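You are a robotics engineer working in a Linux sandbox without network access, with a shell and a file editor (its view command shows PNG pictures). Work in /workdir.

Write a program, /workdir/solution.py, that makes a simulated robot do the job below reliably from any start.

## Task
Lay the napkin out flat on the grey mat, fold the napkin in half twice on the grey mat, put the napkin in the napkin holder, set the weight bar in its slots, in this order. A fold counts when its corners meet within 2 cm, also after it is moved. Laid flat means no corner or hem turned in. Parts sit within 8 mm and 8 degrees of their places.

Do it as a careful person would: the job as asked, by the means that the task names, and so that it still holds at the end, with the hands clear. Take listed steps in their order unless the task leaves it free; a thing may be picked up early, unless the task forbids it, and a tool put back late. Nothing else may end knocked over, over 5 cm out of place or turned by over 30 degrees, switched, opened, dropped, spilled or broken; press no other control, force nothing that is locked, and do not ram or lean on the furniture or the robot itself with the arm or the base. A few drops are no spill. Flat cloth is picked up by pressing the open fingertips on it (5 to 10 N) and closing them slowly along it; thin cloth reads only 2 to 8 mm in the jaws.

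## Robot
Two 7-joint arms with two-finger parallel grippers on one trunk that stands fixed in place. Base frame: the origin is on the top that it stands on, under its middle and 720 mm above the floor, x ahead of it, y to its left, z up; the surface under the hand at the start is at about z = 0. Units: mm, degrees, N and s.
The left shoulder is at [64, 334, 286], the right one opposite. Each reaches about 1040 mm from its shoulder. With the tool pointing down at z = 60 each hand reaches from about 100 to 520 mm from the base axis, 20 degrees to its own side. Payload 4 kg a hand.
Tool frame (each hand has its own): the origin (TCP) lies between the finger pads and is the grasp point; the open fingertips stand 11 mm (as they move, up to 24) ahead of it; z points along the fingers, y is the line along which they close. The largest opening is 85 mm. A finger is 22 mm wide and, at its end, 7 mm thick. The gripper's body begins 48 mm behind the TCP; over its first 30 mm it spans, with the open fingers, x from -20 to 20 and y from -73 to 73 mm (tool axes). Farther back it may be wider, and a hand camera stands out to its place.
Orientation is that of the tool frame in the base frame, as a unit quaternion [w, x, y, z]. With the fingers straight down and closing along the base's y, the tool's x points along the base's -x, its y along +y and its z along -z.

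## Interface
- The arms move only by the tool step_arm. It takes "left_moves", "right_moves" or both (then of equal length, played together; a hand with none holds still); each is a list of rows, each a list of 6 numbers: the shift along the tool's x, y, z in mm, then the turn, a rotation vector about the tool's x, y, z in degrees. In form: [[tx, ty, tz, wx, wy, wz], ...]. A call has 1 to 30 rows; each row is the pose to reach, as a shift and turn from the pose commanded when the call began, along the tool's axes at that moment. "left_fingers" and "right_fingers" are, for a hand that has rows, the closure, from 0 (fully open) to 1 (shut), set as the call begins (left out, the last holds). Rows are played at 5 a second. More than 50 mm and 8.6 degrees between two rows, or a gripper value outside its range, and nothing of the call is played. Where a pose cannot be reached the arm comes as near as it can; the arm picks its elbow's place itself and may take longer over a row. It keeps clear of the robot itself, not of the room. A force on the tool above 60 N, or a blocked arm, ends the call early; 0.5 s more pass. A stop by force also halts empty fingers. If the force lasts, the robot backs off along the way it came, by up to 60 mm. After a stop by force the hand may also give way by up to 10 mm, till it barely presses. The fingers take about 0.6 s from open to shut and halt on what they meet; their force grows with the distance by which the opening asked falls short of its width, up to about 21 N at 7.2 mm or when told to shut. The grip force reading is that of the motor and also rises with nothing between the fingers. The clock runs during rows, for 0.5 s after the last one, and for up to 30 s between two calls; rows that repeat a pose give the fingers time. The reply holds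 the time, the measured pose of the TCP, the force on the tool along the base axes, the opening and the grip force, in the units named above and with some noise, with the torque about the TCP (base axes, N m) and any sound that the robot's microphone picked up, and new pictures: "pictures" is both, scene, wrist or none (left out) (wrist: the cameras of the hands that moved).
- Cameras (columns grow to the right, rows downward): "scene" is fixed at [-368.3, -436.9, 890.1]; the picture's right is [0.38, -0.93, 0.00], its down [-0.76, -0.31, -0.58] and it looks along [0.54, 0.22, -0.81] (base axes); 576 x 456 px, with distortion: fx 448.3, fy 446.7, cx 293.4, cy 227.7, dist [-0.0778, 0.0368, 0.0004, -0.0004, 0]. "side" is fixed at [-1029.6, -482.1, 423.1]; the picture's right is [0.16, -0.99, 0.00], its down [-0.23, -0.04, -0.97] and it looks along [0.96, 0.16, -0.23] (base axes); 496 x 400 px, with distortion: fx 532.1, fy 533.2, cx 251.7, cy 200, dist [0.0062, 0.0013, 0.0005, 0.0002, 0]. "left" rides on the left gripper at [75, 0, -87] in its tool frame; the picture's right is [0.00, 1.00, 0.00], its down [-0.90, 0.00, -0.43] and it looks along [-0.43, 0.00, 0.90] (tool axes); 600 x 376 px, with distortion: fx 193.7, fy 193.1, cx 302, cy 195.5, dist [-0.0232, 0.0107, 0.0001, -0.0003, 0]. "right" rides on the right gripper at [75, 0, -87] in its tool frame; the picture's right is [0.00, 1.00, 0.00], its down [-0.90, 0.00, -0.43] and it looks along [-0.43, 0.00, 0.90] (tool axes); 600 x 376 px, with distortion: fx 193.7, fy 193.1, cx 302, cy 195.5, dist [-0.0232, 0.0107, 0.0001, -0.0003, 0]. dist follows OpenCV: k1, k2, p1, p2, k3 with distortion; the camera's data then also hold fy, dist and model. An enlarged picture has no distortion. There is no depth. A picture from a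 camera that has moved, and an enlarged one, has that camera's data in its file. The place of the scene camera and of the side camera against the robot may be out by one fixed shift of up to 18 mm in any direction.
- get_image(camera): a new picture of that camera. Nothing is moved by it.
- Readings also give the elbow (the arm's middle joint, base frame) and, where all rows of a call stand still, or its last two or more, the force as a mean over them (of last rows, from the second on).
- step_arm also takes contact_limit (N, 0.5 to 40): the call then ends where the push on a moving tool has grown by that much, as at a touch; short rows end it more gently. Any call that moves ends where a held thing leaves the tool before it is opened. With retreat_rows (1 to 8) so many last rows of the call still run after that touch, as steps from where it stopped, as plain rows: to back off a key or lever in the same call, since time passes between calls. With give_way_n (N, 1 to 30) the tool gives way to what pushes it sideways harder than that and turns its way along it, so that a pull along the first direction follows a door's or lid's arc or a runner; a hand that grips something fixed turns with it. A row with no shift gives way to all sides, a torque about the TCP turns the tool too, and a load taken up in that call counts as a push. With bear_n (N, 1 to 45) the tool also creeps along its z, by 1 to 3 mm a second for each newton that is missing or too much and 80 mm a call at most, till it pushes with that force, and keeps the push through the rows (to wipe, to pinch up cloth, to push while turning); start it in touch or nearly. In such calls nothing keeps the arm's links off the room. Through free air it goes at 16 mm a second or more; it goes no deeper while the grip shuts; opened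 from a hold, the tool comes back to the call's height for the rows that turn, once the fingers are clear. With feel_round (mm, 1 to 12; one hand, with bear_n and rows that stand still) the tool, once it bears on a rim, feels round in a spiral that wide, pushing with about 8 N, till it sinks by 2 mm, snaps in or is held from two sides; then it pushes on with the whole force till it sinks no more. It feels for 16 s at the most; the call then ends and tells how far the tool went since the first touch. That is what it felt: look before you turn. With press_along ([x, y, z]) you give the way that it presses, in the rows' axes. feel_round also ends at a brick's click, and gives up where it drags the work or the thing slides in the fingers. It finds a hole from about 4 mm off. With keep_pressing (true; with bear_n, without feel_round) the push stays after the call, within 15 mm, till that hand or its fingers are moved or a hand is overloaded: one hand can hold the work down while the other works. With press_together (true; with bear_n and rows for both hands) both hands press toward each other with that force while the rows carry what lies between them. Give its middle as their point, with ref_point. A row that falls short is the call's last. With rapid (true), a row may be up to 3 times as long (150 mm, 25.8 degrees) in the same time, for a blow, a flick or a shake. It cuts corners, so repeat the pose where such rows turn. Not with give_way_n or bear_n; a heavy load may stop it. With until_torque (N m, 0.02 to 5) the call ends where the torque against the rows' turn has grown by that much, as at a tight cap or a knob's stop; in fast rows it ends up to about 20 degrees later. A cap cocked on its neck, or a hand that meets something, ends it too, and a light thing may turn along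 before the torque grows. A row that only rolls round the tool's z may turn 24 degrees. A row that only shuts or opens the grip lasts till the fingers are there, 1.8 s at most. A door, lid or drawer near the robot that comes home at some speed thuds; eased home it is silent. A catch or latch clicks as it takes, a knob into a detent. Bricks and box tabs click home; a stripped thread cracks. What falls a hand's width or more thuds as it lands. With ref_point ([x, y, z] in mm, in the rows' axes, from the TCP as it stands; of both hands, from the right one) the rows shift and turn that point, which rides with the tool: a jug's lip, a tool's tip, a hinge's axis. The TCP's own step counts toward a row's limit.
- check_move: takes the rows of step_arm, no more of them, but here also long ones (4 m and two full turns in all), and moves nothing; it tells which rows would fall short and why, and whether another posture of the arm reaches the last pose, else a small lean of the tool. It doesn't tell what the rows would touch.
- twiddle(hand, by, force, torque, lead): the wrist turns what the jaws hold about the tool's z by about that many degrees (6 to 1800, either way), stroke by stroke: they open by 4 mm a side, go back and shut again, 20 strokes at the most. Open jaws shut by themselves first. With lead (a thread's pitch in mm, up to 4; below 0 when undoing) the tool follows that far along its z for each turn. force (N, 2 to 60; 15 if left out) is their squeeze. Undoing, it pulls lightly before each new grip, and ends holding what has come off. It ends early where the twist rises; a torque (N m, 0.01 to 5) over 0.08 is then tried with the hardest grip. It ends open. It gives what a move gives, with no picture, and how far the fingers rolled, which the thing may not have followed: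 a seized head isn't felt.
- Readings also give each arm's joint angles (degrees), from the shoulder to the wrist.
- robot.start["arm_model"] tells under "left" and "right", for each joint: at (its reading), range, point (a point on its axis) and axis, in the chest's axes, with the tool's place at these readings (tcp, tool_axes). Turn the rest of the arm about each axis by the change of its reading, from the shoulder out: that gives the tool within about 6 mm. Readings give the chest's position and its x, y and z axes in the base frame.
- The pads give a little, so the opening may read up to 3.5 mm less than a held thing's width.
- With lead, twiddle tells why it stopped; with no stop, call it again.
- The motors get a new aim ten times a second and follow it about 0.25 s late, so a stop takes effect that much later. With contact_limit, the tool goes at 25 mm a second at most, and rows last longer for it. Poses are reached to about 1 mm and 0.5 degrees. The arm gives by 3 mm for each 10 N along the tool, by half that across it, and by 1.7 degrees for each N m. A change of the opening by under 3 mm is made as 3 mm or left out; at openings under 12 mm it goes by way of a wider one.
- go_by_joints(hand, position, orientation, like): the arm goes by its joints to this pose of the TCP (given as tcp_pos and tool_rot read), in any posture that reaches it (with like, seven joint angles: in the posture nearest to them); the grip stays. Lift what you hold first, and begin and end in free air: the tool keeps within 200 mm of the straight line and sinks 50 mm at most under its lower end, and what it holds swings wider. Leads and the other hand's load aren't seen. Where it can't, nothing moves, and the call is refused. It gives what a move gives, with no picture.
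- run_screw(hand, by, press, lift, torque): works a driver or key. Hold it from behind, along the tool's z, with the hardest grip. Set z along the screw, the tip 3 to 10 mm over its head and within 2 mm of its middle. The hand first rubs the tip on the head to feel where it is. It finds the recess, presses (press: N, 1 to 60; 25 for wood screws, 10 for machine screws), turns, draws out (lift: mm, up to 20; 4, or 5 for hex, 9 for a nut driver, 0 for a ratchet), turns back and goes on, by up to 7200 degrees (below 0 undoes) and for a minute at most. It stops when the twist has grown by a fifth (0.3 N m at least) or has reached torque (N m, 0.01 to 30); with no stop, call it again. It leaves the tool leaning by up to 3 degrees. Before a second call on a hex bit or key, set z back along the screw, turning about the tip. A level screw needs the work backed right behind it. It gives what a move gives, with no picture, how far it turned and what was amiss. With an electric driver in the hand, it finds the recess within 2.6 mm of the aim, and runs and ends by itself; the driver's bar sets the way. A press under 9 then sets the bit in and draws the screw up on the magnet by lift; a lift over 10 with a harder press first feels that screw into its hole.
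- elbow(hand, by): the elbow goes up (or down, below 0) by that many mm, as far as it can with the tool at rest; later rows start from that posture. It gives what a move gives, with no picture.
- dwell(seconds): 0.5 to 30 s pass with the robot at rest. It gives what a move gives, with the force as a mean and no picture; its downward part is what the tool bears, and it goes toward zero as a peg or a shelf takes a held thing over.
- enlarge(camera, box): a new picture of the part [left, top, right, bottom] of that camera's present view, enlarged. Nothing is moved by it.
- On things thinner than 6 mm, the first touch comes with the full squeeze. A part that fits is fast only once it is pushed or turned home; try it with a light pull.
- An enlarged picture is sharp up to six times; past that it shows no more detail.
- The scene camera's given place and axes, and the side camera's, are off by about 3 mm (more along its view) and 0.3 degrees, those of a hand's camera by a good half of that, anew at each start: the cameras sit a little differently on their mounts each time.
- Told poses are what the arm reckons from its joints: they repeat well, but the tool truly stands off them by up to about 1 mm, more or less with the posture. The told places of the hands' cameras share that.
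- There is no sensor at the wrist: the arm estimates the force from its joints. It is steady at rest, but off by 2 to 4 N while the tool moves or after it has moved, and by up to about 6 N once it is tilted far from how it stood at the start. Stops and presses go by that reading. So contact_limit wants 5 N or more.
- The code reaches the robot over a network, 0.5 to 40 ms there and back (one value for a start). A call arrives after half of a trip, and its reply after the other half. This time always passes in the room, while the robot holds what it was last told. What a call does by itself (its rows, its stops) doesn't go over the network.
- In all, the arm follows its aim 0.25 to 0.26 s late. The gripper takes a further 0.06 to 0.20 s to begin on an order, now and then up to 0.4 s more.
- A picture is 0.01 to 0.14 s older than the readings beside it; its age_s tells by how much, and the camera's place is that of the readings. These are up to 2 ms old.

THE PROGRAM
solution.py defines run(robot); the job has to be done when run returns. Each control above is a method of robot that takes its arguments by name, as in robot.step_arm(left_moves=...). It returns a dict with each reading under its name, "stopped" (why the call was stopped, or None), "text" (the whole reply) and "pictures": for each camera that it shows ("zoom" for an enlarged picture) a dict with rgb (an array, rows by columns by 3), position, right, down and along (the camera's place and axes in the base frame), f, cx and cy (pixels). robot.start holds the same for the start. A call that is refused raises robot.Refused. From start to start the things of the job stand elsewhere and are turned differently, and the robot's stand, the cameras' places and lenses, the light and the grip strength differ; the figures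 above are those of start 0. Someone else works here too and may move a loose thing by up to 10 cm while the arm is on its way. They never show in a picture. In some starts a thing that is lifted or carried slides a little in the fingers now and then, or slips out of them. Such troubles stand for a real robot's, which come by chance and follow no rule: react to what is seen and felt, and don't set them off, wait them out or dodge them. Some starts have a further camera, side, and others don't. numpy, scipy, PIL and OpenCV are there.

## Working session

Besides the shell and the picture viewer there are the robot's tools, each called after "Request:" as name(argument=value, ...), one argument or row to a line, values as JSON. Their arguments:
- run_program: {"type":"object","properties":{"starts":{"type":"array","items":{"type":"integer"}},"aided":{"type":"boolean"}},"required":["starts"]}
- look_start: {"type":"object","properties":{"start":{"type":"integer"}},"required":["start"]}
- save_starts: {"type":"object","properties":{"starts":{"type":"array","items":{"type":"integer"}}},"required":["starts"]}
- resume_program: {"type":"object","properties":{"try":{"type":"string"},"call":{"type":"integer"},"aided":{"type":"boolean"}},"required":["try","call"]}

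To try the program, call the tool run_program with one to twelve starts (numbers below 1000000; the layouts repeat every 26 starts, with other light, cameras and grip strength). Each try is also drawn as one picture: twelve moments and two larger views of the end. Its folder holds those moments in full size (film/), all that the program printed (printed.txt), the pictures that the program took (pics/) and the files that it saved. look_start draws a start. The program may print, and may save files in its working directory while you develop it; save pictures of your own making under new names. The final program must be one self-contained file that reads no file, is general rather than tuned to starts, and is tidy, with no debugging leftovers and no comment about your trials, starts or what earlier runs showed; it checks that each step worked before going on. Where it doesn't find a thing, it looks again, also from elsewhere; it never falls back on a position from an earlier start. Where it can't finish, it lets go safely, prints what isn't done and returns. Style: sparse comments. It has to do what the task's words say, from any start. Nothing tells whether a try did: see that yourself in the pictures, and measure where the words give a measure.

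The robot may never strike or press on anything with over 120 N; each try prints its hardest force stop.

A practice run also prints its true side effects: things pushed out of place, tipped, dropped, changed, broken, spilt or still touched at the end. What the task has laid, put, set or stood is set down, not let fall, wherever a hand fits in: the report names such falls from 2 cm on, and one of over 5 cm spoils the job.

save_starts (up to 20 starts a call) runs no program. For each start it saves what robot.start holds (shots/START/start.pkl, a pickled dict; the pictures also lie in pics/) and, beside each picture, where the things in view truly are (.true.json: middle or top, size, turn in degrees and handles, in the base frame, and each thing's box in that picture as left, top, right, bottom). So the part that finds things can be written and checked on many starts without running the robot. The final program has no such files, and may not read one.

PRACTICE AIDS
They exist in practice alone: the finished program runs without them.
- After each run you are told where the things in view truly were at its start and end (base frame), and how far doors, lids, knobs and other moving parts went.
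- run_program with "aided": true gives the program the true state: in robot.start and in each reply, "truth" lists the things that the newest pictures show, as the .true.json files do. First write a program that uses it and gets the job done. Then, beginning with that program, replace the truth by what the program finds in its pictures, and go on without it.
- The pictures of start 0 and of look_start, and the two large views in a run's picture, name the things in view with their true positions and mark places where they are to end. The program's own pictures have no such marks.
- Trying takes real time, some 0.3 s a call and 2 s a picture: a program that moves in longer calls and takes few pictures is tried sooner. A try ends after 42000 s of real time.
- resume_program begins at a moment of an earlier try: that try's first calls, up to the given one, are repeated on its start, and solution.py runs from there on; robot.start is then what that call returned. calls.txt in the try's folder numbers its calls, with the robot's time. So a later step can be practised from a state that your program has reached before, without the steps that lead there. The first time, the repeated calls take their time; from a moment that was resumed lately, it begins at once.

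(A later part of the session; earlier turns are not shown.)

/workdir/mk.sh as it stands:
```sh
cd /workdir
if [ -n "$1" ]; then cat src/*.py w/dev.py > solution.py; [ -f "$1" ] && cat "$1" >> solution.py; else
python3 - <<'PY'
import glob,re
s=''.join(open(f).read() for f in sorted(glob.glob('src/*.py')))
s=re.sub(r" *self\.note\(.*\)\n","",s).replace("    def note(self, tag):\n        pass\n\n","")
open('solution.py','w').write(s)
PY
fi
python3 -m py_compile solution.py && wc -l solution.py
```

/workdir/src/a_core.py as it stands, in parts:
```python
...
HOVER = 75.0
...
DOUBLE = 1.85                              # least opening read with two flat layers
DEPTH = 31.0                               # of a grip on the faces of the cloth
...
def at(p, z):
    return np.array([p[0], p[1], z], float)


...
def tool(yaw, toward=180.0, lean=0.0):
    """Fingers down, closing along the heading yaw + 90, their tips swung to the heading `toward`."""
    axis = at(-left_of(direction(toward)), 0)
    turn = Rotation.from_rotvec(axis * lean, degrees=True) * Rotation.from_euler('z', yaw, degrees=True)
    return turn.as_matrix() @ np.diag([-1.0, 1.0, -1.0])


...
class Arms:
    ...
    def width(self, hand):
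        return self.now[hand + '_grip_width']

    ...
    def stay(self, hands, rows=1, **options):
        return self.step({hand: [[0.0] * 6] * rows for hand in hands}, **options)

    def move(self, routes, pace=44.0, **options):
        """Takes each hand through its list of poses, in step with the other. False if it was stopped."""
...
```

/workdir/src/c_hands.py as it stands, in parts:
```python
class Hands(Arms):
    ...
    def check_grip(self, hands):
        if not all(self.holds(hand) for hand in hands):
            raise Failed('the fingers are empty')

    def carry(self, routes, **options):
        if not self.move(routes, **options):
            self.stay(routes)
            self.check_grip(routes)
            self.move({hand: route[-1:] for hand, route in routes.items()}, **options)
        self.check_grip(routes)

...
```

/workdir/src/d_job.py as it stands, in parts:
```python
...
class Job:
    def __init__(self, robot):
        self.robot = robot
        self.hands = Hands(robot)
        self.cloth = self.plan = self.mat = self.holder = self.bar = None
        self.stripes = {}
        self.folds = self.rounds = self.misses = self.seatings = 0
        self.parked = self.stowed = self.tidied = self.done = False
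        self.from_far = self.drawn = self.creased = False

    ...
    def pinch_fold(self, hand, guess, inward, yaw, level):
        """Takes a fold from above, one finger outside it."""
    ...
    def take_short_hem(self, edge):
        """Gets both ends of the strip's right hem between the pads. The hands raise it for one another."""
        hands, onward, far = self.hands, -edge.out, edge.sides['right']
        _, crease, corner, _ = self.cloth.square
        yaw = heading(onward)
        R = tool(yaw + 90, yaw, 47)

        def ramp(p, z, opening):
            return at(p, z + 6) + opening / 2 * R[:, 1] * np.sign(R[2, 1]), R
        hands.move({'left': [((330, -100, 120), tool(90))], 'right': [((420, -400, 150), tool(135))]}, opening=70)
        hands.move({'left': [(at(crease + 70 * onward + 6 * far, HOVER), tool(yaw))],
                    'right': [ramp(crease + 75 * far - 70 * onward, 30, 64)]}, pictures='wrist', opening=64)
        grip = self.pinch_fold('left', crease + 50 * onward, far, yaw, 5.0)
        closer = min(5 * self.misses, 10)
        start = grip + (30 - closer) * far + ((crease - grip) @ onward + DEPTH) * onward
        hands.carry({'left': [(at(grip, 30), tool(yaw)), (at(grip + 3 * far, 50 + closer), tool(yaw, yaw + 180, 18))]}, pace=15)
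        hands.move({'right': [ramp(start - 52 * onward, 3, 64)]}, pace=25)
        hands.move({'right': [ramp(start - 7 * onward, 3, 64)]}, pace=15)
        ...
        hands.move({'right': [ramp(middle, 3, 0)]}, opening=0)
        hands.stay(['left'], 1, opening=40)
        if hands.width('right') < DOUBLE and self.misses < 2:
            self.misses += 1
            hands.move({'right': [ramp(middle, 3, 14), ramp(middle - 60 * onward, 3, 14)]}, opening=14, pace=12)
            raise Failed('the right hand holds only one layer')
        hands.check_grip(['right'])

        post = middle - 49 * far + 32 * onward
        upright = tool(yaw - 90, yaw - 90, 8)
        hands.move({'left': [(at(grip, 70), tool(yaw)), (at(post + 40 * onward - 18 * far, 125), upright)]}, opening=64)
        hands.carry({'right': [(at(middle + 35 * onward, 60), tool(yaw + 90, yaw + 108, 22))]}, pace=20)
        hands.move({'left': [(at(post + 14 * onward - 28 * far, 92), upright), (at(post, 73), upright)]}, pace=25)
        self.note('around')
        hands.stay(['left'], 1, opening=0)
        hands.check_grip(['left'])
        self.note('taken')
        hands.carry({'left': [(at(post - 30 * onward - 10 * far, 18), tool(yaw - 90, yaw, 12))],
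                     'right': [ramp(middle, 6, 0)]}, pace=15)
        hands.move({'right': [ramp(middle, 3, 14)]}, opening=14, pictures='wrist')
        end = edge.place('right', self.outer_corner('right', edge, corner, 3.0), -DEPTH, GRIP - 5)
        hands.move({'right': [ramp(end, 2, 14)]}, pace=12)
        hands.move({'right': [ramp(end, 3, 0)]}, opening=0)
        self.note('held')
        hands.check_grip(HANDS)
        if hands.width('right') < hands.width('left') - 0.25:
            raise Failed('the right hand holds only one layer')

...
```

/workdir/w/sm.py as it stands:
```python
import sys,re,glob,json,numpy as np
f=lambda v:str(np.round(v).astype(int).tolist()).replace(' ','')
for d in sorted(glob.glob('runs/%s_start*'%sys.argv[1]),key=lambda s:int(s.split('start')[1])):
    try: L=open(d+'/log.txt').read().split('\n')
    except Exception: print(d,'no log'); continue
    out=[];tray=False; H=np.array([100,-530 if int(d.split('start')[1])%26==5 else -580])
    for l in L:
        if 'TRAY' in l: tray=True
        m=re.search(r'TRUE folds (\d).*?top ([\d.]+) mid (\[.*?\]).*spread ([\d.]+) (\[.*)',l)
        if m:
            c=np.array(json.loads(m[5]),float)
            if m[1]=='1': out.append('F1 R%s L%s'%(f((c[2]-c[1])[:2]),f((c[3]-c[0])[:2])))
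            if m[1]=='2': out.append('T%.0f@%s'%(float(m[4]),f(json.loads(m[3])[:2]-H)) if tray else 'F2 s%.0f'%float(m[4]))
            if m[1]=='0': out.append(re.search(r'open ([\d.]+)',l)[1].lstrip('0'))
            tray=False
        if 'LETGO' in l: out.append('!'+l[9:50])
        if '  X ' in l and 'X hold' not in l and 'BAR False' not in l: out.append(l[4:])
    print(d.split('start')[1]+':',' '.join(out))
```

```bash
cd /workdir && cat > w/ho.py <<'E'
import sys,re,glob,json,numpy as np
f=lambda v:str(np.round(v).astype(int).tolist()).replace(' ','')
def P(l):
    m=re.search(r'l(\[.*?\]) F(\[.*?\]) w([\d.-]+) r(\[.*?\]) F(\[.*?\]) w([\d.-]+) (?:\| (\[\[.*\]\]) ([\d.]+) ([\d.]+))?',l)
    if not m: return None
    return dict(l=np.array(json.loads(m[1])),lw=float(m[3]),r=np.array(json.loads(m[4])),rw=float(m[6]),c=np.array(json.loads(m[7])) if m[7] else None,top=m[9],tag=l.split()[0])
for run in sys.argv[1:]:
  for d in sorted(glob.glob('runs/%s_start*'%run),key=lambda s:int(s.split('start')[1])):
    try: L=open(d+'/log.txt').read().split('\n')
    except Exception: continue
    for i,l in enumerate(L):
        if 'P take_short_hem' in l:
            pre=[P(x) for x in L[:i] if P(x)]; pre=[p for p in pre if p['tag'].startswith('pinch_fold')][-1]
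            S=[]
            for x in L[i+1:]:
                if 'LETGO' in x or 'second_fold' in x: break
                if x.startswith('take_short'): S.append(P(x))
            if pre['c'] is None or len(S)<6: continue
            c=pre['c']
            print(d[5:].replace('_start',':'),'R',f((c[2]-c[1])),'->',f((S[0]['c'][2]-S[0]['c'][1])[:2]),'lw',S[0]['lw'],'top',S[0]['top'],'pin-c1',f((S[0]['l']-S[0]['c'][1])[:2]),'dc1',f((S[2]['c'][1]-S[1]['c'][1])[:2]),f((S[5]['c'][1]-S[1]['c'][1])[:2]),'dc2',f((S[5]['c'][2]-S[1]['c'][2])[:2]),'w',S[5]['rw'],*(['%.1f'%S[8]['rw'],'%.1f/%.1f'%(S[-1]['lw'],S[-1]['rw'])] if len(S)>9 else []),'FAIL' if 'LETGO' in x else '')
E
python3 w/ho.py 181 185 187 191
```

```text
181:83 R [10,6,-3] -> [6,3] lw 2.0 top 70.0 pin-c1 [-153,48] dc1 [0,0] [-2,1] dc2 [-2,1] w 2.0 2.0 2.0/2.0 
181:88 R [7,6,0] -> [5,3] lw 2.0 top 71.0 pin-c1 [-154,45] dc1 [0,0] [-3,0] dc2 [-3,1] w 2.0 2.0 2.0/2.0 
181:89 R [7,8,-1] -> [4,5] lw 1.6 top 70.0 pin-c1 [-152,53] dc1 [-4,-1] [-12,0] dc2 [-1,1] w 1.6 1.6 1.9/1.6 FAIL
181:89 R [12,6,-3] -> [7,4] lw 1.6 top 70.0 pin-c1 [-150,60] dc1 [0,0] [0,2] dc2 [0,1] w 1.9 1.9 1.9/2.4 
181:90 R [6,5,-1] -> [3,4] lw 1.6 top 72.0 pin-c1 [-154,56] dc1 [0,0] [-5,0] dc2 [-3,2] w 2.0 2.0 2.0/2.0 
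181:91 R [10,6,-3] -> [6,3] lw 1.6 top 68.0 pin-c1 [-153,52] dc1 [-2,-1] [-5,1] dc2 [-2,0] w 1.6 1.6 1.6/1.6 
181:91 R [-9,-7,3] -> [-11,-6] lw 1.6 top 74.0 pin-c1 [-154,57] dc1 [0,0] [-3,1] dc2 [-3,2] w 2.0 2.0 2.0/2.0 
181:92 R [7,6,-1] -> [5,5] lw 1.9 top 72.0 pin-c1 [-155,50] dc1 [0,0] [-2,1] dc2 [-2,1] w 1.9 1.9 1.9/1.9 
181:93 R [8,3,-1] -> [4,1] lw 2.0 top 69.0 pin-c1 [-154,52] dc1 [0,0] [-1,1] dc2 [-1,1] w 2.0 2.0 2.0/2.0 
181:94 R [11,2,-2] -> [5,0] lw 2.0 top 69.0 pin-c1 [-154,41] dc1 [0,0] [-3,0] dc2 [-3,1] w 2.0 2.0 2.0/2.0 
181:95 R [9,6,-2] -> [5,2] lw 1.6 top 69.0 pin-c1 [-152,53] dc1 [0,0] [-1,1] dc2 [-1,2] w 1.9 1.9 1.9/1.9 
181:96 R [7,3,-1] -> [3,0] lw 2.1 top 71.0 pin-c1 [-156,48] dc1 [0,0] [-2,0] dc2 [0,1] w 2.4 2.1 2.1/2.1 
181:97 R [9,4,-2] -> [5,2] lw 1.6 top 71.0 pin-c1 [-153,48] dc1 [0,0] [-3,0] dc2 [-3,0] w 2.0 2.0 2.0/2.0 
181:98 R [6,2,-1] -> [4,2] lw 1.6 top 69.0 pin-c1 [-150,54] dc1 [-1,0] [-3,0] dc2 [0,2] w 2.0 2.0 2.0/2.0 
185:112 R [8,5,-2] -> [4,3] lw 1.7 top 72.0 pin-c1 [-154,47] dc1 [0,0] [-1,0] dc2 [-1,0] w 2.0 2.0 2.0/2.0 
185:113 R [6,5,0] -> [3,3] lw 1.7 top 70.0 pin-c1 [-153,54] dc1 [-3,-1] [-6,1] dc2 [0,2] w 2.0 2.0 1.7/2.0 
185:114 R [6,6,-1] -> [4,5] lw 1.5 top 72.0 pin-c1 [-155,50] dc1 [0,0] [-3,0] dc2 [-1,1] w 1.9 1.9 1.9/1.9 
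185:115 R [11,6,-3] -> [7,3] lw 1.6 top 69.0 pin-c1 [-154,48] dc1 [-1,0] [-4,1] dc2 [-2,1] w 2.0 2.0 2.0/2.0 
185:116 R [3,3,0] -> [1,1] lw 1.7 top 66.0 pin-c1 [-157,54] dc1 [0,0] [-2,1] dc2 [-2,1] w 2.0 2.0 2.0/2.0 
185:117 R [2,11,0] -> [-6,2] lw 2.2 top 67.0 pin-c1 [-154,35] dc1 [0,0] [-2,0] dc2 [0,1] w 1.4 FAIL
185:117 R [-6,10,1] -> [-17,3] lw 2.2 top 71.0 pin-c1 [-150,37] dc1 [-1,0] [-2,0] dc2 [-2,1] w 2.2 2.2 2.2/2.2 
185:118 R [8,5,-1] -> [4,3] lw 2.0 top 69.0 pin-c1 [-154,55] dc1 [0,0] [-3,0] dc2 [-2,0] w 2.0 2.0 2.0/2.0 
185:119 R [7,6,-1] -> [4,5] lw 1.6 top 71.0 pin-c1 [-154,51] dc1 [0,0] [-4,0] dc2 [-2,1] w 2.0 2.0 2.0/2.0 
185:120 R [6,5,-1] -> [4,3] lw 2.1 top 69.0 pin-c1 [-153,52] dc1 [-3,0] [-5,1] dc2 [0,1] w 2.1 1.8 2.1/1.8 FAIL
185:120 R [10,4,-3] -> [7,3] lw 2.1 top 74.0 pin-c1 [-149,59] dc1 [0,0] [-1,2] dc2 [0,1] w 2.1 2.1 2.1/2.1 
185:121 R [8,5,-2] -> [6,4] lw 2.0 top 71.0 pin-c1 [-154,48] dc1 [0,0] [-3,0] dc2 [-3,1] w 2.0 2.0 2.0/2.0 
185:122 R [9,7,-2] -> [5,5] lw 1.7 top 69.0 pin-c1 [-154,46] dc1 [0,0] [-4,0] dc2 [-2,2] w 2.0 2.0 2.0/2.0 
185:123 R [8,5,-2] -> [5,2] lw 1.9 top 71.0 pin-c1 [-153,51] dc1 [0,0] [-2,0] dc2 [-2,1] w 1.9 1.9 1.9/1.9 
187:136 R [5,4,-1] -> [3,3] lw 2.0 top 73.0 pin-c1 [-154,50] dc1 [0,0] [-4,0] dc2 [-2,0] w 2.0 2.0 2.0/2.0 
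187:137 R [13,8,-5] -> [6,3] lw 1.5 top 72.0 pin-c1 [-154,46] dc1 [0,0] [-3,0] dc2 [-2,1] w 2.1 2.1 2.1/2.1 
187:138 R [8,7,-2] -> [4,4] lw 2.0 top 74.0 pin-c1 [-155,50] dc1 [0,0] [-4,1] dc2 [-3,1] w 2.0 2.0 2.0/2.0 
187:139 R [8,5,-2] -> [4,1] lw 2.0 top 70.0 pin-c1 [-154,50] dc1 [-1,-1] [-2,0] dc2 [-1,0] w 2.0 2.0 2.0/2.0 
187:140 R [5,6,-1] -> [2,4] lw 2.0 top 73.0 pin-c1 [-154,53] dc1 [0,0] [-2,1] dc2 [-1,1] w 2.0 2.0 2.0/2.0 
187:141 R [6,6,-1] -> [3,3] lw 2.1 top 71.0 pin-c1 [-155,48] dc1 [0,0] [-3,0] dc2 [-1,1] w 2.1 2.1 2.1/2.1 
187:142 R [6,8,-2] -> [3,6] lw 2.0 top 72.0 pin-c1 [-155,51] dc1 [0,0] [-3,0] dc2 [-1,1] w 2.0 2.0 2.0/2.0 
187:143 R [10,8,-2] -> [6,5] lw 2.0 top 68.0 pin-c1 [-155,49] dc1 [-1,0] [-1,1] dc2 [0,1] w 2.0 2.0 2.0/2.0 
191:144 R [4,5,0] -> [2,3] lw 1.6 top 69.0 pin-c1 [-154,53] dc1 [-1,0] [-2,0] dc2 [0,1] w 2.0 2.0 2.0/2.0 
191:145 R [15,12,-5] -> [8,7] lw 1.6 top 68.0 pin-c1 [-153,48] dc1 [-3,0] [-14,1] dc2 [-6,0] w 2.0 1.6 2.0/1.6 FAIL
191:145 R [13,6,-3] -> [6,4] lw 1.6 top 71.0 pin-c1 [-152,53] dc1 [0,0] [-1,2] dc2 [0,1] w 2.0 2.0 2.0/2.0 
191:146 R [4,3,-1] -> [2,1] lw 1.5 top 71.0 pin-c1 [-153,47] dc1 [0,0] [-4,0] dc2 [-2,1] w 2.1 2.1 2.1/2.1 
191:147 R [8,4,-2] -> [5,2] lw 2.0 top 69.0 pin-c1 [-153,50] dc1 [0,0] [0,0] dc2 [1,1] w 2.0 2.0 2.0/2.0 
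191:148 R [10,7,-2] -> [6,5] lw 1.9 top 68.0 pin-c1 [-156,47] dc1 [-1,0] [-2,0] dc2 [0,0] w 1.9 1.9 1.9/1.9 
191:149 R [8,6,-2] -> [5,3] lw 1.9 top 70.0 pin-c1 [-156,49] dc1 [0,0] [-3,-1] dc2 [-3,0] w 1.9 1.9 1.9/1.9 
191:150 R [8,8,-1] -> [6,6] lw 1.6 top 73.0 pin-c1 [-154,48] dc1 [0,0] [-3,0] dc2 [-1,1] w 1.9 1.9 1.9/1.9 
191:151 R [9,9,-1] -> [4,7] lw 1.9 top 69.0 pin-c1 [-155,46] dc1 [0,0] [-3,-1] dc2 [-1,0] w 1.9 1.9 1.9/2.5 
191:152 R [11,13,-3] -> [6,10] lw 1.6 top 69.0 pin-c1 [-153,49] dc1 [0,0] [-2,1] dc2 [-2,1] w 1.9 1.9 2.5/1.9 FAIL
191:152 R [4,9,0] -> [4,8] lw 1.6 top 71.0 pin-c1 [-154,51] dc1 [0,0] [-2,0] dc2 [-2,1] w 1.9 1.9 1.9/1.9 
191:153 R [5,4,-1] -> [2,2] lw 2.0 top 72.0 pin-c1 [-152,55] dc1 [0,0] [-3,0] dc2 [0,1] w 2.0 2.0 2.0/2.0 
191:154 R [6,4,-1] -> [3,1] lw 1.9 top 69.0 pin-c1 [-154,45] dc1 [0,0] [-5,0] dc2 [-4,1] w 1.9 1.9 1.9/1.9 
191:155 R [11,8,-4] -> [5,4] lw 1.7 top 67.0 pin-c1 [-154,49] dc1 [-1,-1] [-3,0] dc2 [-1,2] w 2.0 2.0 2.0/2.0 
```

```bash
cd /workdir && grep "  S \|LETGO" runs/191_start152/log.txt | cut -c1-200 | head; grep "  S " runs/191_start151/log.txt runs/181_start89/log.txt runs/185_start113/log.txt | cut -c1-220; grep -A14 "P take_short" runs/185_start117/log.txt | cut -c1-200 | head -12; python3 w/sm.py 185 | cut -c1-260;  python3 w/sm.py 191 | cut -c1-260
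```

```text
  S around   c1-tip [87,-42,-11] c2-c1 [11,12,-8] c1-c0 [-17,-354,48] c3-c0 [-3,8,1] w 63.5 1.9 c0 [400,68,1]
  S corner seen [ 390.9 -303.9] true [[391,-307,3],[400,-295,1]]
  S held     c1-tip [30,-18,11] c2-c1 [3,3,-3] c1-c0 [9,-360,20] c3-c0 [-1,7,1] w 2.5 1.9 c0 [399,68,1]
   LETGO the right hand holds only one layer
  S around   c1-tip [89,-42,-9] c2-c1 [6,12,-8] c1-c0 [-19,-351,50] c3-c0 [-2,6,1] w 63.5 1.9 c0 [399,64,1]
  S corner seen [ 384.9 -308.5] true [[384,-312,1],[387,-304,2]]
  S held     c1-tip [23,-20,19] c2-c1 [-1,2,-1] c1-c0 [-4,-361,27] c3-c0 [-2,5,2] w 1.9 1.9 c0 [399,63,1]
  S corner seen [395.6  72.2] true [[399,63,1],[397,68,3]]
runs/191_start151/log.txt:  S around   c1-tip [92,-37,-13] c2-c1 [10,13,-7] c1-c0 [-15,-350,45] c3-c0 [4,3,-1] w 63.9 1.9 c0 [399,69,2]
runs/191_start151/log.txt:  S corner seen [ 391.5 -310. ] true [[387,-309,1],[390,-302,2]]
runs/191_start151/log.txt:  S held     c1-tip [21,-15,14] c2-c1 [-1,3,-1] c1-c0 [1,-362,21] c3-c0 [4,1,0] w 1.9 2.5 c0 [399,67,1]
runs/191_start151/log.txt:  S corner seen [404.8  74.5] true [[398,67,1],[402,68,1]]
runs/181_start89/log.txt:  S around   c1-tip [54,-57,-59] c2-c1 [27,3,32] c1-c0 [-59,-366,0] c3-c0 [3,4,0] w 63.7 1.6 c0 [403,68,1]
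runs/181_start89/log.txt:  S corner seen [ 386.7 -302.9] true [[372,-309,4],[387,-305,1]]
runs/181_start89/log.txt:  S held     c1-tip [2,-36,-3] c2-c1 [23,16,22] c1-c0 [-26,-376,5] c3-c0 [3,4,0] w 1.9 1.6 c0 [403,68,1]
runs/181_start89/log.txt:  S around   c1-tip [86,-56,-20] c2-c1 [4,4,-3] c1-c0 [-42,-361,39] c3-c0 [2,2,0] w 63.7 1.9 c0 [404,60,1]
runs/181_start89/log.txt:  S corner seen [ 369.8 -314.1] true [[364,-318,2],[371,-314,1]]
runs/181_start89/log.txt:  S held     c1-tip [18,-18,16] c2-c1 [2,1,0] c1-c0 [-26,-358,24] c3-c0 [2,2,0] w 1.9 2.4 c0 [403,57,1]
runs/181_start89/log.txt:  S corner seen [403.6  62.7] true [[403,57,1],[405,59,1]]
runs/185_start113/log.txt:  S around   c1-tip [71,-57,-22] c2-c1 [27,20,6] c1-c0 [-45,-364,37] c3-c0 [3,2,0] w 64.7 2.0 c0 [404,68,1]
runs/185_start113/log.txt:  S corner seen [ 385. -304.] true [[376,-308,2],[385,-304,1]]
runs/185_start113/log.txt:  S held     c1-tip [18,-20,18] c2-c1 [0,-1,2] c1-c0 [-13,-362,26] c3-c0 [3,3,0] w 1.7 2.0 c0 [404,68,1]
runs/185_start113/log.txt:  S corner seen [405.3  73.5] true [[403,68,1],[406,71,1]]
  P take_short_hem second_fold left -2.75 -3.00 9.9 2.2
take_short_:5    t324.7 r1043 l[257,-261,43] F[0,1,-4] w2.2 r[324,-359,60] F[2,-2,0] w64.1 | [[413,79,1],[411,-296,1],[405,-294,2],[417,82,1]] 0.5 67.0
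take_short_:3    t325.9 r1051 l[257,-261,43] F[0,1,-4] w2.2 r[285,-311,32] F[2,-1,0] w63.7 | [[413,79,1],[411,-296,1],[405,-294,2],[417,82,1]] 0.5 66.0
take_short_:4    t327.2 r1061 l[257,-261,43] F[0,1,-4] w2.2 r[283,-266,32] F[3,-2,-1] w64.1 | [[413,79,1],[411,-296,1],[405,-294,2],[417,82,1]] 0.5 66.0
take_short_:2    t328.3 r1071 l[254,-263,28] F[2,1,-2] w2.2 r[313,-265,25] F[1,-3,0] w43.9 | [[413,79,1],[410,-296,1],[405,-293,3],[417,82,1]] 0.5 47.0
take_short_:2    t329.2 r1079 l[250,-263,13] F[2,0,-3] w2.2 r[310,-272,17] F[1,-2,-1] w24.1 | [[413,79,1],[409,-296,1],[405,-293,3],[417,82,1]] 0.5 30.0
take_short_:1    t330.5 r1091 l[249,-263,12] F[2,0,-2] w2.2 r[311,-280,9] F[1,-1,-1] w1.4 | [[413,79,1],[409,-296,1],[405,-293,3],[417,82,1]] 0.51 30.0
take_short_:1    t331.6 r1099 l[249,-263,12] F[2,0,-2] w40.0 r[311,-280,9] F[1,-1,-1] w1.4 | [[413,79,1],[409,-296,1],[405,-293,3],[417,82,1]] 0.51 19.0
take_short_:7    t333.6 r1107 l[249,-263,12] F[2,0,-2] w40.0 r[314,-335,14] F[1,-1,-2] w13.7 | [[413,79,1],[410,-296,1],[405,-293,3],[417,82,1]] 0.52 16.0
   LETGO the right hand holds only one layer
clear_hands:3    t335.3 r1109 l[249,-263,130] F[2,1,0] w85.3 r[313,-335,130] F[1,-1,-2] w85.3 | [[413,79,1],[410,-296,1],[405,-293,3],[417,82,1]] 0.52 16.0
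clear_hands:5    t336.8 r1110 l[249,-263,130] F[2,1,0] w85.3 r[363,-535,190] F[2,-2,-2] w85.3 | [[413,79,1],[410,-296,1],[405,-293,3],[417,82,1]] 0.52 16.0
112: .52 .52 draw .76 near 1.0 .98 .98 F1 R[8,5] L[3,3] F2 s18 drift 0.9/1.1 T38@[-3,0] T14@[8,0] BAR True [100.0,-580.0,35.0] -90.0 0
113: .51 .51 draw .74 near 1.0 .97 .98 F1 R[6,5] L[3,3] F2 s12 drift 2.5/1.3 T23@[-7,2] T14@[-3,2] T14@[-2,3] T13@[-2,3] T12@[-2,2] T12@[-1,2] BAR True [99.0,-581.0,35.0] -90.0 0
114: .54 !the weight bar is not in the fingers .54 .54 draw .78 near 1.0 .96 .97 F1 R[6,6] L[1,5] F2 s7 drift 5.3/3.1 T22@[-2,-1] T11@[1,-1] BAR True [101.0,-583.0,35.0] 90.0 0
115: .54 .54 draw .81 near 1.0 1.0 .99 F1 R[11,6] L[1,7] F2 s10 drift 0.9/-3.1 T21@[-4,-2] T19@[-4,-2] T12@[-2,-2] !the weight bar is not in the fingers BAR True [101.0,-580.0,35.0] -90.0 0
116: .53 .53 draw .8 near 1.0 .98 .98 F1 R[3,3] L[11,0] F2 s13 drift 3.2/2.4 T26@[-5,6] T15@[-2,6] T15@[-2,6] T15@[-2,6] T14@[-2,6] T15@[-2,6] T15@[-1,6] !the fingers are empty BAR True [101.0,-579.0,35.0] 90.0 0
117: .53 .53 draw .79 near 1.0 .98 .98 !the corners of the first fold do not meet .51 far .87 near 1.0 .99 .99 F1 R[2,11] L[4,9] !the right hand holds only one layer F1 R[-5,3] L[4,3] far .91 near 1.0 .99 .99 !the corners of the first fold do not meet .52 far 
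118: .52 !the fingers are empty .52 !the fingers are empty .52 .52 draw .68 near 1.0 .98 .98 F1 R[8,5] L[3,4] F2 s15 drift 6.6/5.5 T29@[-4,1] T16@[2,1] BAR True [100.0,-580.0,35.0] -90.0 0
119: .54 !the fingers are empty .54 .54 draw .83 near 1.0 .97 .98 F1 R[7,6] L[0,3] F2 s11 drift 6.2/4.4 T22@[-2,6] T14@[0,6] !the fingers are empty BAR True [100.0,-580.0,35.0] -90.0 0
120: .54 .54 draw .79 near 1.0 .97 .99 F1 R[6,5] L[1,4] !the right hand holds only one layer F1 R[10,4] L[2,4] F2 s9 drift 3.2/0.0 T25@[-7,1] T14@[-3,0] T14@[-2,0] T13@[-2,0] T13@[-2,0] !the weight bar is not in the fingers BAR True [100.0,-581.0,35.0] 90.0 0
121: .54 .54 draw .82 near 1.0 .98 .98 F1 R[8,5] L[1,9] F2 s14 drift 4.3/2.3 T31@[-5,-1] T16@[-2,-1] T15@[-1,-1] T14@[-1,-1] T15@[-1,-1] T15@[-1,-1] T14@[-1,-1] BAR True [100.0,-580.0,35.0] -90.0 0
122: .55 .55 draw .77 near 1.0 .98 .99 F1 R[9,7] L[4,6] F2 s13 drift 5.2/2.2 T26@[-8,-8] T14@[-4,-9] T20@[0,-9] T29@[5,-9] BAR True [100.0,-581.0,35.0] -90.0 0
123: .53 !the fingers are empty .53 .53 draw .77 near 1.0 .98 .99 F1 R[8,5] L[4,4] F2 s9 drift 4.9/2.5 T32@[1,-1] T15@[7,0] BAR True [100.0,-580.0,35.0] 90.0 0
144: .52 !the weight bar is not where it was expect .52 .52 draw .71 near 1.0 .97 .97 F1 R[4,5] L[7,2] F2 s11 drift 1.7/-1.0 T31@[-9,1] T14@[-5,0] BAR True [100.0,-581.0,35.0] -90.0 0
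145: .54 .54 draw .82 near 1.0 .97 .98 F1 R[15,12] L[-1,9] !the right hand holds only one layer F1 R[13,6] L[-1,7] F2 s6 drift -0.3/-1.9 T20@[-10,1] T10@[-6,1] BAR True [99.0,-581.0,35.0] -90.0 0
146: .54 !the weight bar is not in the fingers .54 .54 draw .8 near 1.0 .97 .99 F1 R[4,3] L[5,2] F2 s13 drift 4.9/3.1 T32@[-5,-8] T12@[-1,-8] BAR True [99.0,-583.0,35.0] 90.0 0
147: .54 !the weight bar is not in the fingers .54 .54 draw .79 near 1.0 .97 .98 F1 R[8,4] L[5,7] F2 s16 drift 4.0/1.4 T33@[-9,-6] T16@[-6,-6] T15@[-5,-6] BAR True [99.0,-581.0,35.0] -90.0 0
148: .55 !the weight bar is not in the fingers .55 .55 draw .77 near 1.0 .97 .98 F1 R[10,7] L[2,6] F2 s15 drift 3.7/2.3 T30@[-3,2] T17@[1,2] !the fingers are empty !the fingers are empty !the weight bar was not found !the weight bar was not found !the weight b
149: .53 !the fingers are empty .53 !the weight bar is not in the fingers .53 !it found no way there; nothing moved .53 draw .76 near 1.0 .98 .98 F1 R[8,6] L[5,5] F2 s12 drift 5.3/3.4 T25@[2,1] T14@[5,1] BAR True [100.0,-580.0,35.0] 90.0 0
150: .58 .58 draw .88 near 1.0 .97 .97 F1 R[8,8] L[4,4] F2 s9 drift 4.1/2.5 T23@[-4,5] T10@[-1,5] !the fingers are empty BAR True [101.0,-579.0,35.0] -90.0 0
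151: .51 !the fingers are empty .51 .51 draw .7 near 1.0 .96 .97 weak l F1 R[9,9] L[5,3] F2 s10 drift 4.2/2.4 T34@[-9,-6] T14@[-3,-6] T12@[-3,-6] !the fingers are empty !the fingers are empty !the fingers are empty !the weight bar was not found !the weight bar
152: .52 .52 draw .77 near 1.0 .98 .98 F1 R[11,13] L[-2,9] !the right hand holds only one layer F1 R[4,9] L[-2,7] F2 s8 drift 5.8/4.3 T24@[-5,2] T14@[-2,2] T14@[-2,2] BAR True [100.0,-580.0,35.0] -90.0 0
153: .54 !the fingers are empty .54 !the fingers are empty .54 .54 draw .81 near 1.0 .97 .98 F1 R[5,4] L[3,5] F2 s14 drift 5.0/5.2 T24@[-1,5] T14@[3,4] BAR True [101.0,-582.0,35.0] -90.0 0
154: .52 .52 draw .75 near 1.0 .98 .98 F1 R[6,4] L[8,-1] F2 s8 drift 4.3/0.6 T25@[-7,-1] T16@[-4,-1] T15@[-4,-2] T15@[-4,-2] BAR True [100.0,-580.0,35.0] -90.0 0
155: .53 .53 draw .8 near 1.0 .97 .98 F1 R[11,8] L[-6,-4] F2 s21 drift 8.0/2.9 T23@[0,-2] T14@[4,-6] BAR True [101.0,-583.0,35.0] -90.0 0
```

```bash
cd /workdir && python3 - <<'E'
p='src/d_job.py'; s=open(p).read()
old=s[s.index("        hands.move({'left': [((330, -100, 120), tool(90))]"):s.index("        post = middle - 49 * far")]
new='''        ready = ramp(crease + 75 * far - 70 * onward, 30, 64)
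        hands.move({'left': [((330, -100, 120), tool(90))], 'right': [((420, -400, 150), tool(135))]}, opening=70)
        hands.move({'left': [(at(crease + 70 * onward + 6 * far, HOVER), tool(yaw))], 'right': [ready]},
                   pictures='wrist', opening=64)
        grip = self.pinch_fold('left', crease + 50 * onward, far, yaw, 5.0)
        middle = grip + 57 * far + ((crease - grip) @ onward + DEPTH) * onward
        for attempt in range(3):
            start, lifted = middle - (32 + 2 * attempt) * far, at(grip + 3 * far, 55 + 6 * attempt)
            hands.carry({'left': [(at(grip, 30), tool(yaw)), (lifted, tool(yaw, yaw + 180, 18))]}, pace=15)
            hands.move({'right': [ramp(start - 52 * onward, 3, 64)]}, pace=25)
            hands.move({'right': [ramp(start - 7 * onward, 3, 64)]}, pace=15)
            hands.move({'right': [ramp(middle, 2, 44)], 'left': [(at(grip, 28), tool(yaw, yaw + 180, 10))]},
                       opening={'left': 0, 'right': 44}, pace=15)
            hands.move({'right': [ramp(middle, 3, 24)], 'left': [(at(grip - 4 * far, 12), tool(yaw))]},
                       opening={'left': 0, 'right': 24})
            hands.move({'right': [ramp(middle, 3, 0)]}, opening=0)
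            if hands.width('right') > DOUBLE or attempt == 2:
                break
            hands.move({'right': [ramp(middle, 3, 14), ramp(middle - 60 * onward, 3, 14), ready]}, opening=14, pace=12)
            hands.stay(['right'], 1, opening=64)
        hands.stay(['left'], 1, opening=40)
        hands.check_grip(['right'])

'''
s=s.replace(old,new)
s=s.replace("if hands.width('right') < hands.width('left') - 0.25:","if hands.width('right') < min(hands.width('left') - 0.25, DOUBLE):")
s=s.replace("self.folds = self.rounds = self.misses = self.seatings = 0","self.folds = self.rounds = self.seatings = 0")
open(p,'w').write(s)
E
cat > w/e22.py <<'E'

class Enough(BaseException): pass
def _stop(self): raise Enough
Job.put_away = _stop
_run = run
def run(robot):
    try: _run(robot)
    except Enough: pass
E
sh mk.sh w/e22.py; grep -n misses src/*.py
```

```text
1484 solution.py
```

Request:
run_program(
  starts=[89,91,113,117,120,145,152,155,157,161,168,169],
  aided=true,
)

```text
start 89: the program ran to its end; ended at 223 s after 116 calls; force stops 0; side effects: none; picture: runs/197_start89/film.png
truly, at the start (base frame, mm): napkin middle [199.0, -152.0, 10.0], its own corners [[139.0, 38.0, 1.0], [30.0, -213.0, 1.0], [144.0, -271.0, 18.0], [402.0, -52.0, 21.0]], 54% lying open; grey mat top [182.0, -180.0, 0.0], turned -90.0 degrees; napkin holder top [100.0, -580.0, 4.0], turned -90.0 degrees; weight bar middle [298.0, -572.0, 17.0], turned -77.0 degrees; napkin holder middle [100.0, -580.0, 21.0], turned -90.0 degrees
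truly, at the end (base frame, mm): napkin middle [311.0, -24.0, 4.0], its own corners [[404.0, 58.0, 1.0], [405.0, 55.0, 9.0], [406.0, 59.0, 7.0], [409.0, 60.0, 1.0]], 26% lying open; grey mat top [182.0, -180.0, 0.0], turned -90.0 degrees; napkin holder top [100.0, -580.0, 4.0], turned -90.0 degrees; weight bar middle [601.0, -570.0, 17.0], turned 90.0 degrees; napkin holder middle [100.0, -580.0, 21.0], turned -90.0 degrees

start 91: the program ran to its end; ended at 246 s after 127 calls; force stops 0; side effects: none; picture: runs/197_start91/film.png
truly, at the start (base frame, mm): napkin middle [233.0, -118.0, 10.0], its own corners [[52.0, -37.0, 1.0], [171.0, -284.0, 1.0], [328.0, -260.0, 4.0], [222.0, 45.0, 1.0]], 53% lying open; grey mat top [182.0, -180.0, 0.0], turned -90.0 degrees; napkin holder top [100.0, -580.0, 4.0], turned -90.0 degrees; weight bar middle [298.0, -532.0, 17.0], turned -82.0 degrees; napkin holder middle [100.0, -580.0, 21.0], turned -90.0 degrees
truly, at the end (base frame, mm): napkin middle [306.0, -18.0, 4.0], its own corners [[393.0, 69.0, 1.0], [393.0, 69.0, 6.0], [395.0, 77.0, 4.0], [396.0, 71.0, 2.0]], 27% lying open; grey mat top [182.0, -180.0, 0.0], turned -90.0 degrees; napkin holder top [100.0, -580.0, 4.0], turned -90.0 degrees; weight bar middle [600.0, -571.0, 17.0], turned 90.0 degrees; napkin holder middle [100.0, -580.0, 21.0], turned -90.0 degrees

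start 113: the program ran to its end; ended at 242 s after 127 calls; force stops 0; side effects: none; picture: runs/197_start113/film.png
truly, at the start (base frame, mm): napkin middle [263.0, -126.0, 12.0], its own corners [[169.0, 49.0, 1.0], [106.0, -214.0, 1.0], [229.0, -245.0, 19.0], [394.0, 11.0, 32.0]], 51% lying open; grey mat top [182.0, -180.0, 0.0], turned -90.0 degrees; napkin holder top [100.0, -580.0, 4.0], turned -90.0 degrees; weight bar middle [274.0, -534.0, 17.0], turned -89.0 degrees; napkin holder middle [100.0, -580.0, 21.0], turned -90.0 degrees
truly, at the end (base frame, mm): napkin middle [308.0, -16.0, 4.0], its own corners [[393.0, 71.0, 1.0], [393.0, 73.0, 8.0], [398.0, 81.0, 4.0], [397.0, 76.0, 2.0]], 27% lying open; grey mat top [182.0, -180.0, 0.0], turned -90.0 degrees; napkin holder top [100.0, -580.0, 4.0], turned -90.0 degrees; weight bar middle [599.0, -571.0, 17.0], turned 91.0 degrees; napkin holder middle [100.0, -580.0, 21.0], turned -90.0 degrees

start 117: the program ran to its end; ended at 224 s after 117 calls; force stops 0; side effects: none; picture: runs/197_start117/film.png
truly, at the start (base frame, mm): napkin middle [233.0, -118.0, 10.0], its own corners [[52.0, -37.0, 1.0], [171.0, -284.0, 1.0], [328.0, -260.0, 4.0], [222.0, 45.0, 1.0]], 53% lying open; grey mat top [182.0, -180.0, 0.0], turned -90.0 degrees; napkin holder top [100.0, -580.0, 4.0], turned -90.0 degrees; weight bar middle [298.0, -532.0, 17.0], turned -82.0 degrees; napkin holder middle [100.0, -580.0, 21.0], turned -90.0 degrees
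truly, at the end (base frame, mm): napkin middle [318.0, -16.0, 5.0], its own corners [[404.0, 72.0, 1.0], [395.0, 76.0, 10.0], [389.0, 88.0, 8.0], [403.0, 59.0, 2.0]], 26% lying open; grey mat top [182.0, -180.0, 0.0], turned -90.0 degrees; napkin holder top [100.0, -580.0, 4.0], turned -90.0 degrees; weight bar middle [599.0, -571.0, 17.0], turned 90.0 degrees; napkin holder middle [100.0, -580.0, 21.0], turned -90.0 degrees

start 120: the program ran to its end; ended at 227 s after 116 calls; force stops 0; side effects: none; picture: runs/197_start120/film.png
truly, at the start (base frame, mm): napkin middle [270.0, -94.0, 10.0], its own corners [[187.0, 85.0, 1.0], [112.0, -180.0, 1.0], [231.0, -221.0, 9.0], [381.0, 42.0, 1.0]], 54% lying open; grey mat top [182.0, -180.0, 0.0], turned -90.0 degrees; napkin holder top [100.0, -580.0, 4.0], turned -90.0 degrees; weight bar middle [282.0, -525.0, 17.0], turned 96.0 degrees; napkin holder middle [100.0, -580.0, 21.0], turned -90.0 degrees
truly, at the end (base frame, mm): napkin middle [303.0, -23.0, 4.0], its own corners [[399.0, 54.0, 1.0], [398.0, 52.0, 12.0], [399.0, 56.0, 10.0], [406.0, 55.0, 1.0]], 27% lying open; grey mat top [182.0, -180.0, 0.0], turned -90.0 degrees; napkin holder top [100.0, -580.0, 4.0], turned -90.0 degrees; weight bar middle [598.0, -571.0, 17.0], turned -90.0 degrees; napkin holder middle [100.0, -580.0, 21.0], turned -90.0 degrees

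start 145: the program ran to its end; ended at 222 s after 113 calls; force stops 0; side effects: none; picture: runs/197_start145/film.png
truly, at the start (base frame, mm): napkin middle [253.0, -35.0, 11.0], its own corners [[91.0, 86.0, 1.0], [154.0, -182.0, 1.0], [311.0, -185.0, 3.0], [283.0, 127.0, 2.0]], 54% lying open; grey mat top [182.0, -180.0, 0.0], turned -90.0 degrees; napkin holder top [100.0, -580.0, 4.0], turned -90.0 degrees; weight bar middle [294.0, -616.0, 17.0], turned -77.0 degrees; napkin holder middle [100.0, -580.0, 21.0], turned -90.0 degrees
truly, at the end (base frame, mm): napkin middle [310.0, -18.0, 4.0], its own corners [[400.0, 62.0, 1.0], [404.0, 65.0, 5.0], [408.0, 70.0, 4.0], [405.0, 65.0, 2.0]], 27% lying open; grey mat top [182.0, -180.0, 0.0], turned -90.0 degrees; napkin holder top [100.0, -580.0, 4.0], turned -90.0 degrees; weight bar middle [596.0, -571.0, 17.0], turned 90.0 degrees; napkin holder middle [100.0, -580.0, 21.0], turned -90.0 degrees

start 152: the program ran to its end; ended at 229 s after 115 calls; force stops 0; side effects: none; picture: runs/197_start152/film.png
truly, at the start (base frame, mm): napkin middle [252.0, -140.0, 12.0], its own corners [[91.0, -24.0, 1.0], [150.0, -290.0, 1.0], [294.0, -282.0, 10.0], [325.0, 57.0, 27.0]], 52% lying open; grey mat top [182.0, -180.0, 0.0], turned -90.0 degrees; napkin holder top [100.0, -580.0, 4.0], turned -90.0 degrees; weight bar middle [291.0, -479.0, 17.0], turned -89.0 degrees; napkin holder middle [100.0, -580.0, 21.0], turned -90.0 degrees
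truly, at the end (base frame, mm): napkin middle [311.0, -22.0, 4.0], its own corners [[403.0, 60.0, 1.0], [402.0, 58.0, 8.0], [402.0, 64.0, 5.0], [407.0, 64.0, 1.0]], 26% lying open; grey mat top [182.0, -180.0, 0.0], turned -90.0 degrees; napkin holder top [100.0, -580.0, 4.0], turned -90.0 degrees; weight bar middle [600.0, -571.0, 17.0], turned 90.0 degrees; napkin holder middle [100.0, -580.0, 21.0], turned -90.0 degrees

start 155: the program ran to its end; ended at 222 s after 118 calls; force stops 0; side effects: none; picture: runs/197_start155/film.png
truly, at the start (base frame, mm): napkin middle [247.0, -68.0, 10.0], its own corners [[165.0, 106.0, 1.0], [92.0, -159.0, 2.0], [211.0, -177.0, 2.0], [344.0, 56.0, 4.0]], 53% lying open; grey mat top [182.0, -180.0, 0.0], turned -90.0 degrees; napkin holder top [100.0, -580.0, 4.0], turned -90.0 degrees; weight bar middle [290.0, -459.0, 17.0], turned -103.0 degrees
truly, at the end (base frame, mm): napkin middle [309.0, -31.0, 5.0], its own corners [[403.0, 52.0, 1.0], [387.0, 53.0, 5.0], [399.0, 54.0, 7.0], [410.0, 56.0, 1.0]], 26% lying open; grey mat top [182.0, -180.0, 0.0], turned -90.0 degrees; napkin holder top [100.0, -580.0, 4.0], turned -90.0 degrees; weight bar middle [603.0, -570.0, 17.0], turned 90.0 degrees; napkin holder middle [100.0, -580.0, 21.0], turned -90.0 degrees

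start 157: the program ran to its end; ended at 1106 s after 514 calls; force stops 0; side effects: none; picture: runs/197_start157/film.png
truly, at the start (base frame, mm): napkin middle [239.0, -159.0, 11.0], its own corners [[129.0, 10.0, 8.0], [87.0, -256.0, 1.0], [210.0, -273.0, 13.0], [341.0, -21.0, 1.0]], 53% lying open; napkin holder top [100.0, -580.0, 4.0], turned -90.0 degrees; weight bar middle [267.0, -630.0, 17.0], turned 90.0 degrees; napkin holder middle [100.0, -580.0, 21.0], turned -90.0 degrees
truly, at the end (base frame, mm): napkin middle [317.0, -31.0, 5.0], its own corners [[401.0, 59.0, 4.0], [407.0, 41.0, 7.0], [402.0, 56.0, 14.0], [416.0, 53.0, 1.0]], 26% lying open; grey mat top [182.0, -180.0, 0.0], turned -90.0 degrees; napkin holder top [100.0, -580.0, 4.0], turned -90.0 degrees; weight bar middle [601.0, -572.0, 17.0], turned -91.0 degrees; napkin holder middle [100.0, -580.0, 21.0], turned -90.0 degrees

start 161: the program ran to its end; ended at 221 s after 116 calls; force stops 0; side effects: none; picture: runs/197_start161/film.png
truly, at the start (base frame, mm): napkin middle [235.0, -65.0, 12.0], its own corners [[85.0, 71.0, 14.0], [97.0, -201.0, 1.0], [256.0, -192.0, 2.0], [367.0, 108.0, 3.0]], 56% lying open; grey mat top [182.0, -130.0, 0.0], turned -90.0 degrees; napkin holder top [100.0, -530.0, 4.0], turned -90.0 degrees; weight bar middle [296.0, -474.0, 17.0], turned -77.0 degrees
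truly, at the end (base frame, mm): napkin middle [312.0, -21.0, 4.0], its own corners [[402.0, 58.0, 1.0], [406.0, 59.0, 7.0], [408.0, 59.0, 4.0], [408.0, 60.0, 1.0]], 26% lying open; grey mat top [182.0, -130.0, 0.0], turned -90.0 degrees; napkin holder top [100.0, -530.0, 4.0], turned -90.0 degrees; weight bar middle [597.0, -571.0, 17.0], turned 90.0 degrees; napkin holder middle [100.0, -530.0, 21.0], turned -90.0 degrees

start 168: the program ran to its end; ended at 244 s after 127 calls; force stops 0; side effects: none; picture: runs/197_start168/film.png
truly, at the start (base frame, mm): napkin middle [193.0, -150.0, 11.0], its own corners [[129.0, 37.0, 1.0], [25.0, -216.0, 1.0], [153.0, -303.0, 2.0], [294.0, -48.0, 3.0]], 53% lying open; grey mat top [182.0, -180.0, 0.0], turned -90.0 degrees; napkin holder top [100.0, -580.0, 4.0], turned -90.0 degrees; weight bar middle [278.0, -510.0, 17.0], turned 93.0 degrees
truly, at the end (base frame, mm): napkin middle [309.0, -22.0, 4.0], its own corners [[398.0, 63.0, 1.0], [390.0, 65.0, 16.0], [393.0, 70.0, 13.0], [397.0, 47.0, 2.0]], 27% lying open; grey mat top [182.0, -180.0, 0.0], turned -90.0 degrees; napkin holder top [100.0, -580.0, 4.0], turned -90.0 degrees; weight bar middle [599.0, -570.0, 17.0], turned -90.0 degrees; napkin holder middle [100.0, -580.0, 21.0], turned -90.0 degrees

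start 169: the program ran to its end; ended at 244 s after 131 calls; force stops 0; side effects: none; picture: runs/197_start169/film.png
truly, at the start (base frame, mm): napkin middle [233.0, -118.0, 10.0], its own corners [[52.0, -37.0, 1.0], [171.0, -284.0, 1.0], [328.0, -260.0, 4.0], [222.0, 45.0, 1.0]], 53% lying open; napkin holder top [100.0, -580.0, 4.0], turned -90.0 degrees; weight bar middle [298.0, -532.0, 17.0], turned -82.0 degrees; napkin holder middle [100.0, -580.0, 21.0], turned -90.0 degrees
truly, at the end (base frame, mm): napkin middle [313.0, -21.0, 5.0], its own corners [[397.0, 66.0, 1.0], [404.0, 65.0, 12.0], [401.0, 69.0, 3.0], [407.0, 68.0, 1.0]], 26% lying open; grey mat top [182.0, -180.0, 0.0], turned -90.0 degrees; napkin holder top [100.0, -580.0, 4.0], turned -90.0 degrees; weight bar middle [600.0, -570.0, 17.0], turned 91.0 degrees; napkin holder middle [100.0, -580.0, 21.0], turned -90.0 degrees
```

```bash
cd /workdir; python3 w/ho.py 197; python3 w/sm.py 197 | cut -c1-900
```

```text
197:89 R [9,8,-2] -> [5,5] lw 1.6 top 72.0 pin-c1 [-150,53] dc1 [-1,0] [0,2] dc2 [1,1] w 1.9 1.9 1.9/1.9 
197:91 R [9,8,-1] -> [6,5] lw 1.6 top 74.0 pin-c1 [-151,53] dc1 [0,0] [-1,1] dc2 [0,1] w 2.0 2.0 2.0/2.0 
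197:113 R [9,8,-2] -> [6,4] lw 1.7 top 74.0 pin-c1 [-150,52] dc1 [0,0] [0,1] dc2 [2,2] w 2.0 2.0 2.0/2.0 
197:117 R [7,7,-1] -> [3,5] lw 2.2 top 74.0 pin-c1 [-153,42] dc1 [-1,0] [-2,1] dc2 [-1,1] w 2.2 2.2 1.4/2.2 
197:120 R [6,4,-1] -> [4,2] lw 2.1 top 76.0 pin-c1 [-151,53] dc1 [0,0] [0,1] dc2 [1,1] w 2.1 2.1 2.1/2.1 
197:145 R [10,8,-1] -> [6,4] lw 1.6 top 75.0 pin-c1 [-150,52] dc1 [-1,0] [0,1] dc2 [0,1] w 2.0 2.0 2.0/2.0 
197:152 R [9,6,-2] -> [6,3] lw 1.6 top 75.0 pin-c1 [-151,50] dc1 [0,0] [-2,0] dc2 [-3,1] w 1.9 1.9 1.9/1.9 
197:155 R [7,6,-2] -> [4,4] lw 1.7 top 76.0 pin-c1 [-151,55] dc1 [-2,0] [0,2] dc2 [0,0] w 2.0 2.0 2.0/2.0 
197:157 R [3,-2,0] -> [0,-4] lw 1.9 top 72.0 pin-c1 [-152,37] dc1 [-1,0] [-2,1] dc2 [0,1] w 1.7 63.6 1.9/2.4 
197:161 R [9,9,-2] -> [4,7] lw 1.5 top 76.0 pin-c1 [-151,52] dc1 [-2,0] [0,2] dc2 [1,2] w 2.0 2.0 2.0/2.0 
197:168 R [10,4,-2] -> [5,1] lw 1.9 top 73.0 pin-c1 [-151,50] dc1 [-3,0] [-2,1] dc2 [-2,0] w 1.9 1.9 1.9/1.9 
197:169 R [3,4,0] -> [2,2] lw 1.5 top 78.0 pin-c1 [-151,54] dc1 [-1,0] [1,3] dc2 [1,2] w 2.0 2.0 2.0/2.0 
89: .54 .54 draw .83 near 1.0 .97 .98 F1 R[9,8] L[2,4] F2 s10
91: .53 !the weight bar is not in the fingers .53 .53 draw .79 near 1.0 .97 .97 F1 R[9,8] L[2,3] F2 s9
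113: .51 !the weight bar is not in the fingers .51 .51 draw .75 near 1.0 .98 .98 F1 R[9,8] L[2,8] F2 s12
117: .53 .53 draw .8 near 1.0 .98 .98 F1 R[7,7] L[0,-9] F2 s33
120: .54 .54 draw .79 near 1.0 .98 .98 F1 R[6,4] L[5,2] F2 s14
145: .54 .54 draw .81 near 1.0 .97 .98 F1 R[10,8] L[3,5] F2 s12
152: .52 .52 draw .77 near 1.0 .97 .98 F1 R[9,6] L[3,4] F2 s10
155: .53 .53 draw .79 near 1.0 .98 .98 F1 R[7,6] L[7,6] F2 s24
157: .53 .53 draw .72 near 1.0 .98 .98 weak l !the fingers are empty !an arm was stopped: stopped in row 1 (lef .48 far .64 near .85 far .92 near .94 far !the fingers are empty .31 far !the fingers are empty .28 far .42 near weak l .9 far .91 near .99 .97 .97 !the corners of the first fold do not meet .48 far .9 near .94 .93 draw .91 near .94 far .88 near .92 .9 draw .99 .96 .97 weak l F1 R[3,-2] L[7,-6] F2 s19
161: .56 .56 draw .81 near 1.0 .97 .97 F1 R[9,9] L[4,5] F2 s7
168: .53 !the weight bar is not in the fingers .53 .53 draw .79 near 1.0 .98 .98 F1 R[10,4] L[0,-12] F2 s26
169: .53 !the fingers are empty .53 .53 draw .81 near 1.0 .97 .97 F1 R[3,4] L[9,2] F2 s13
```

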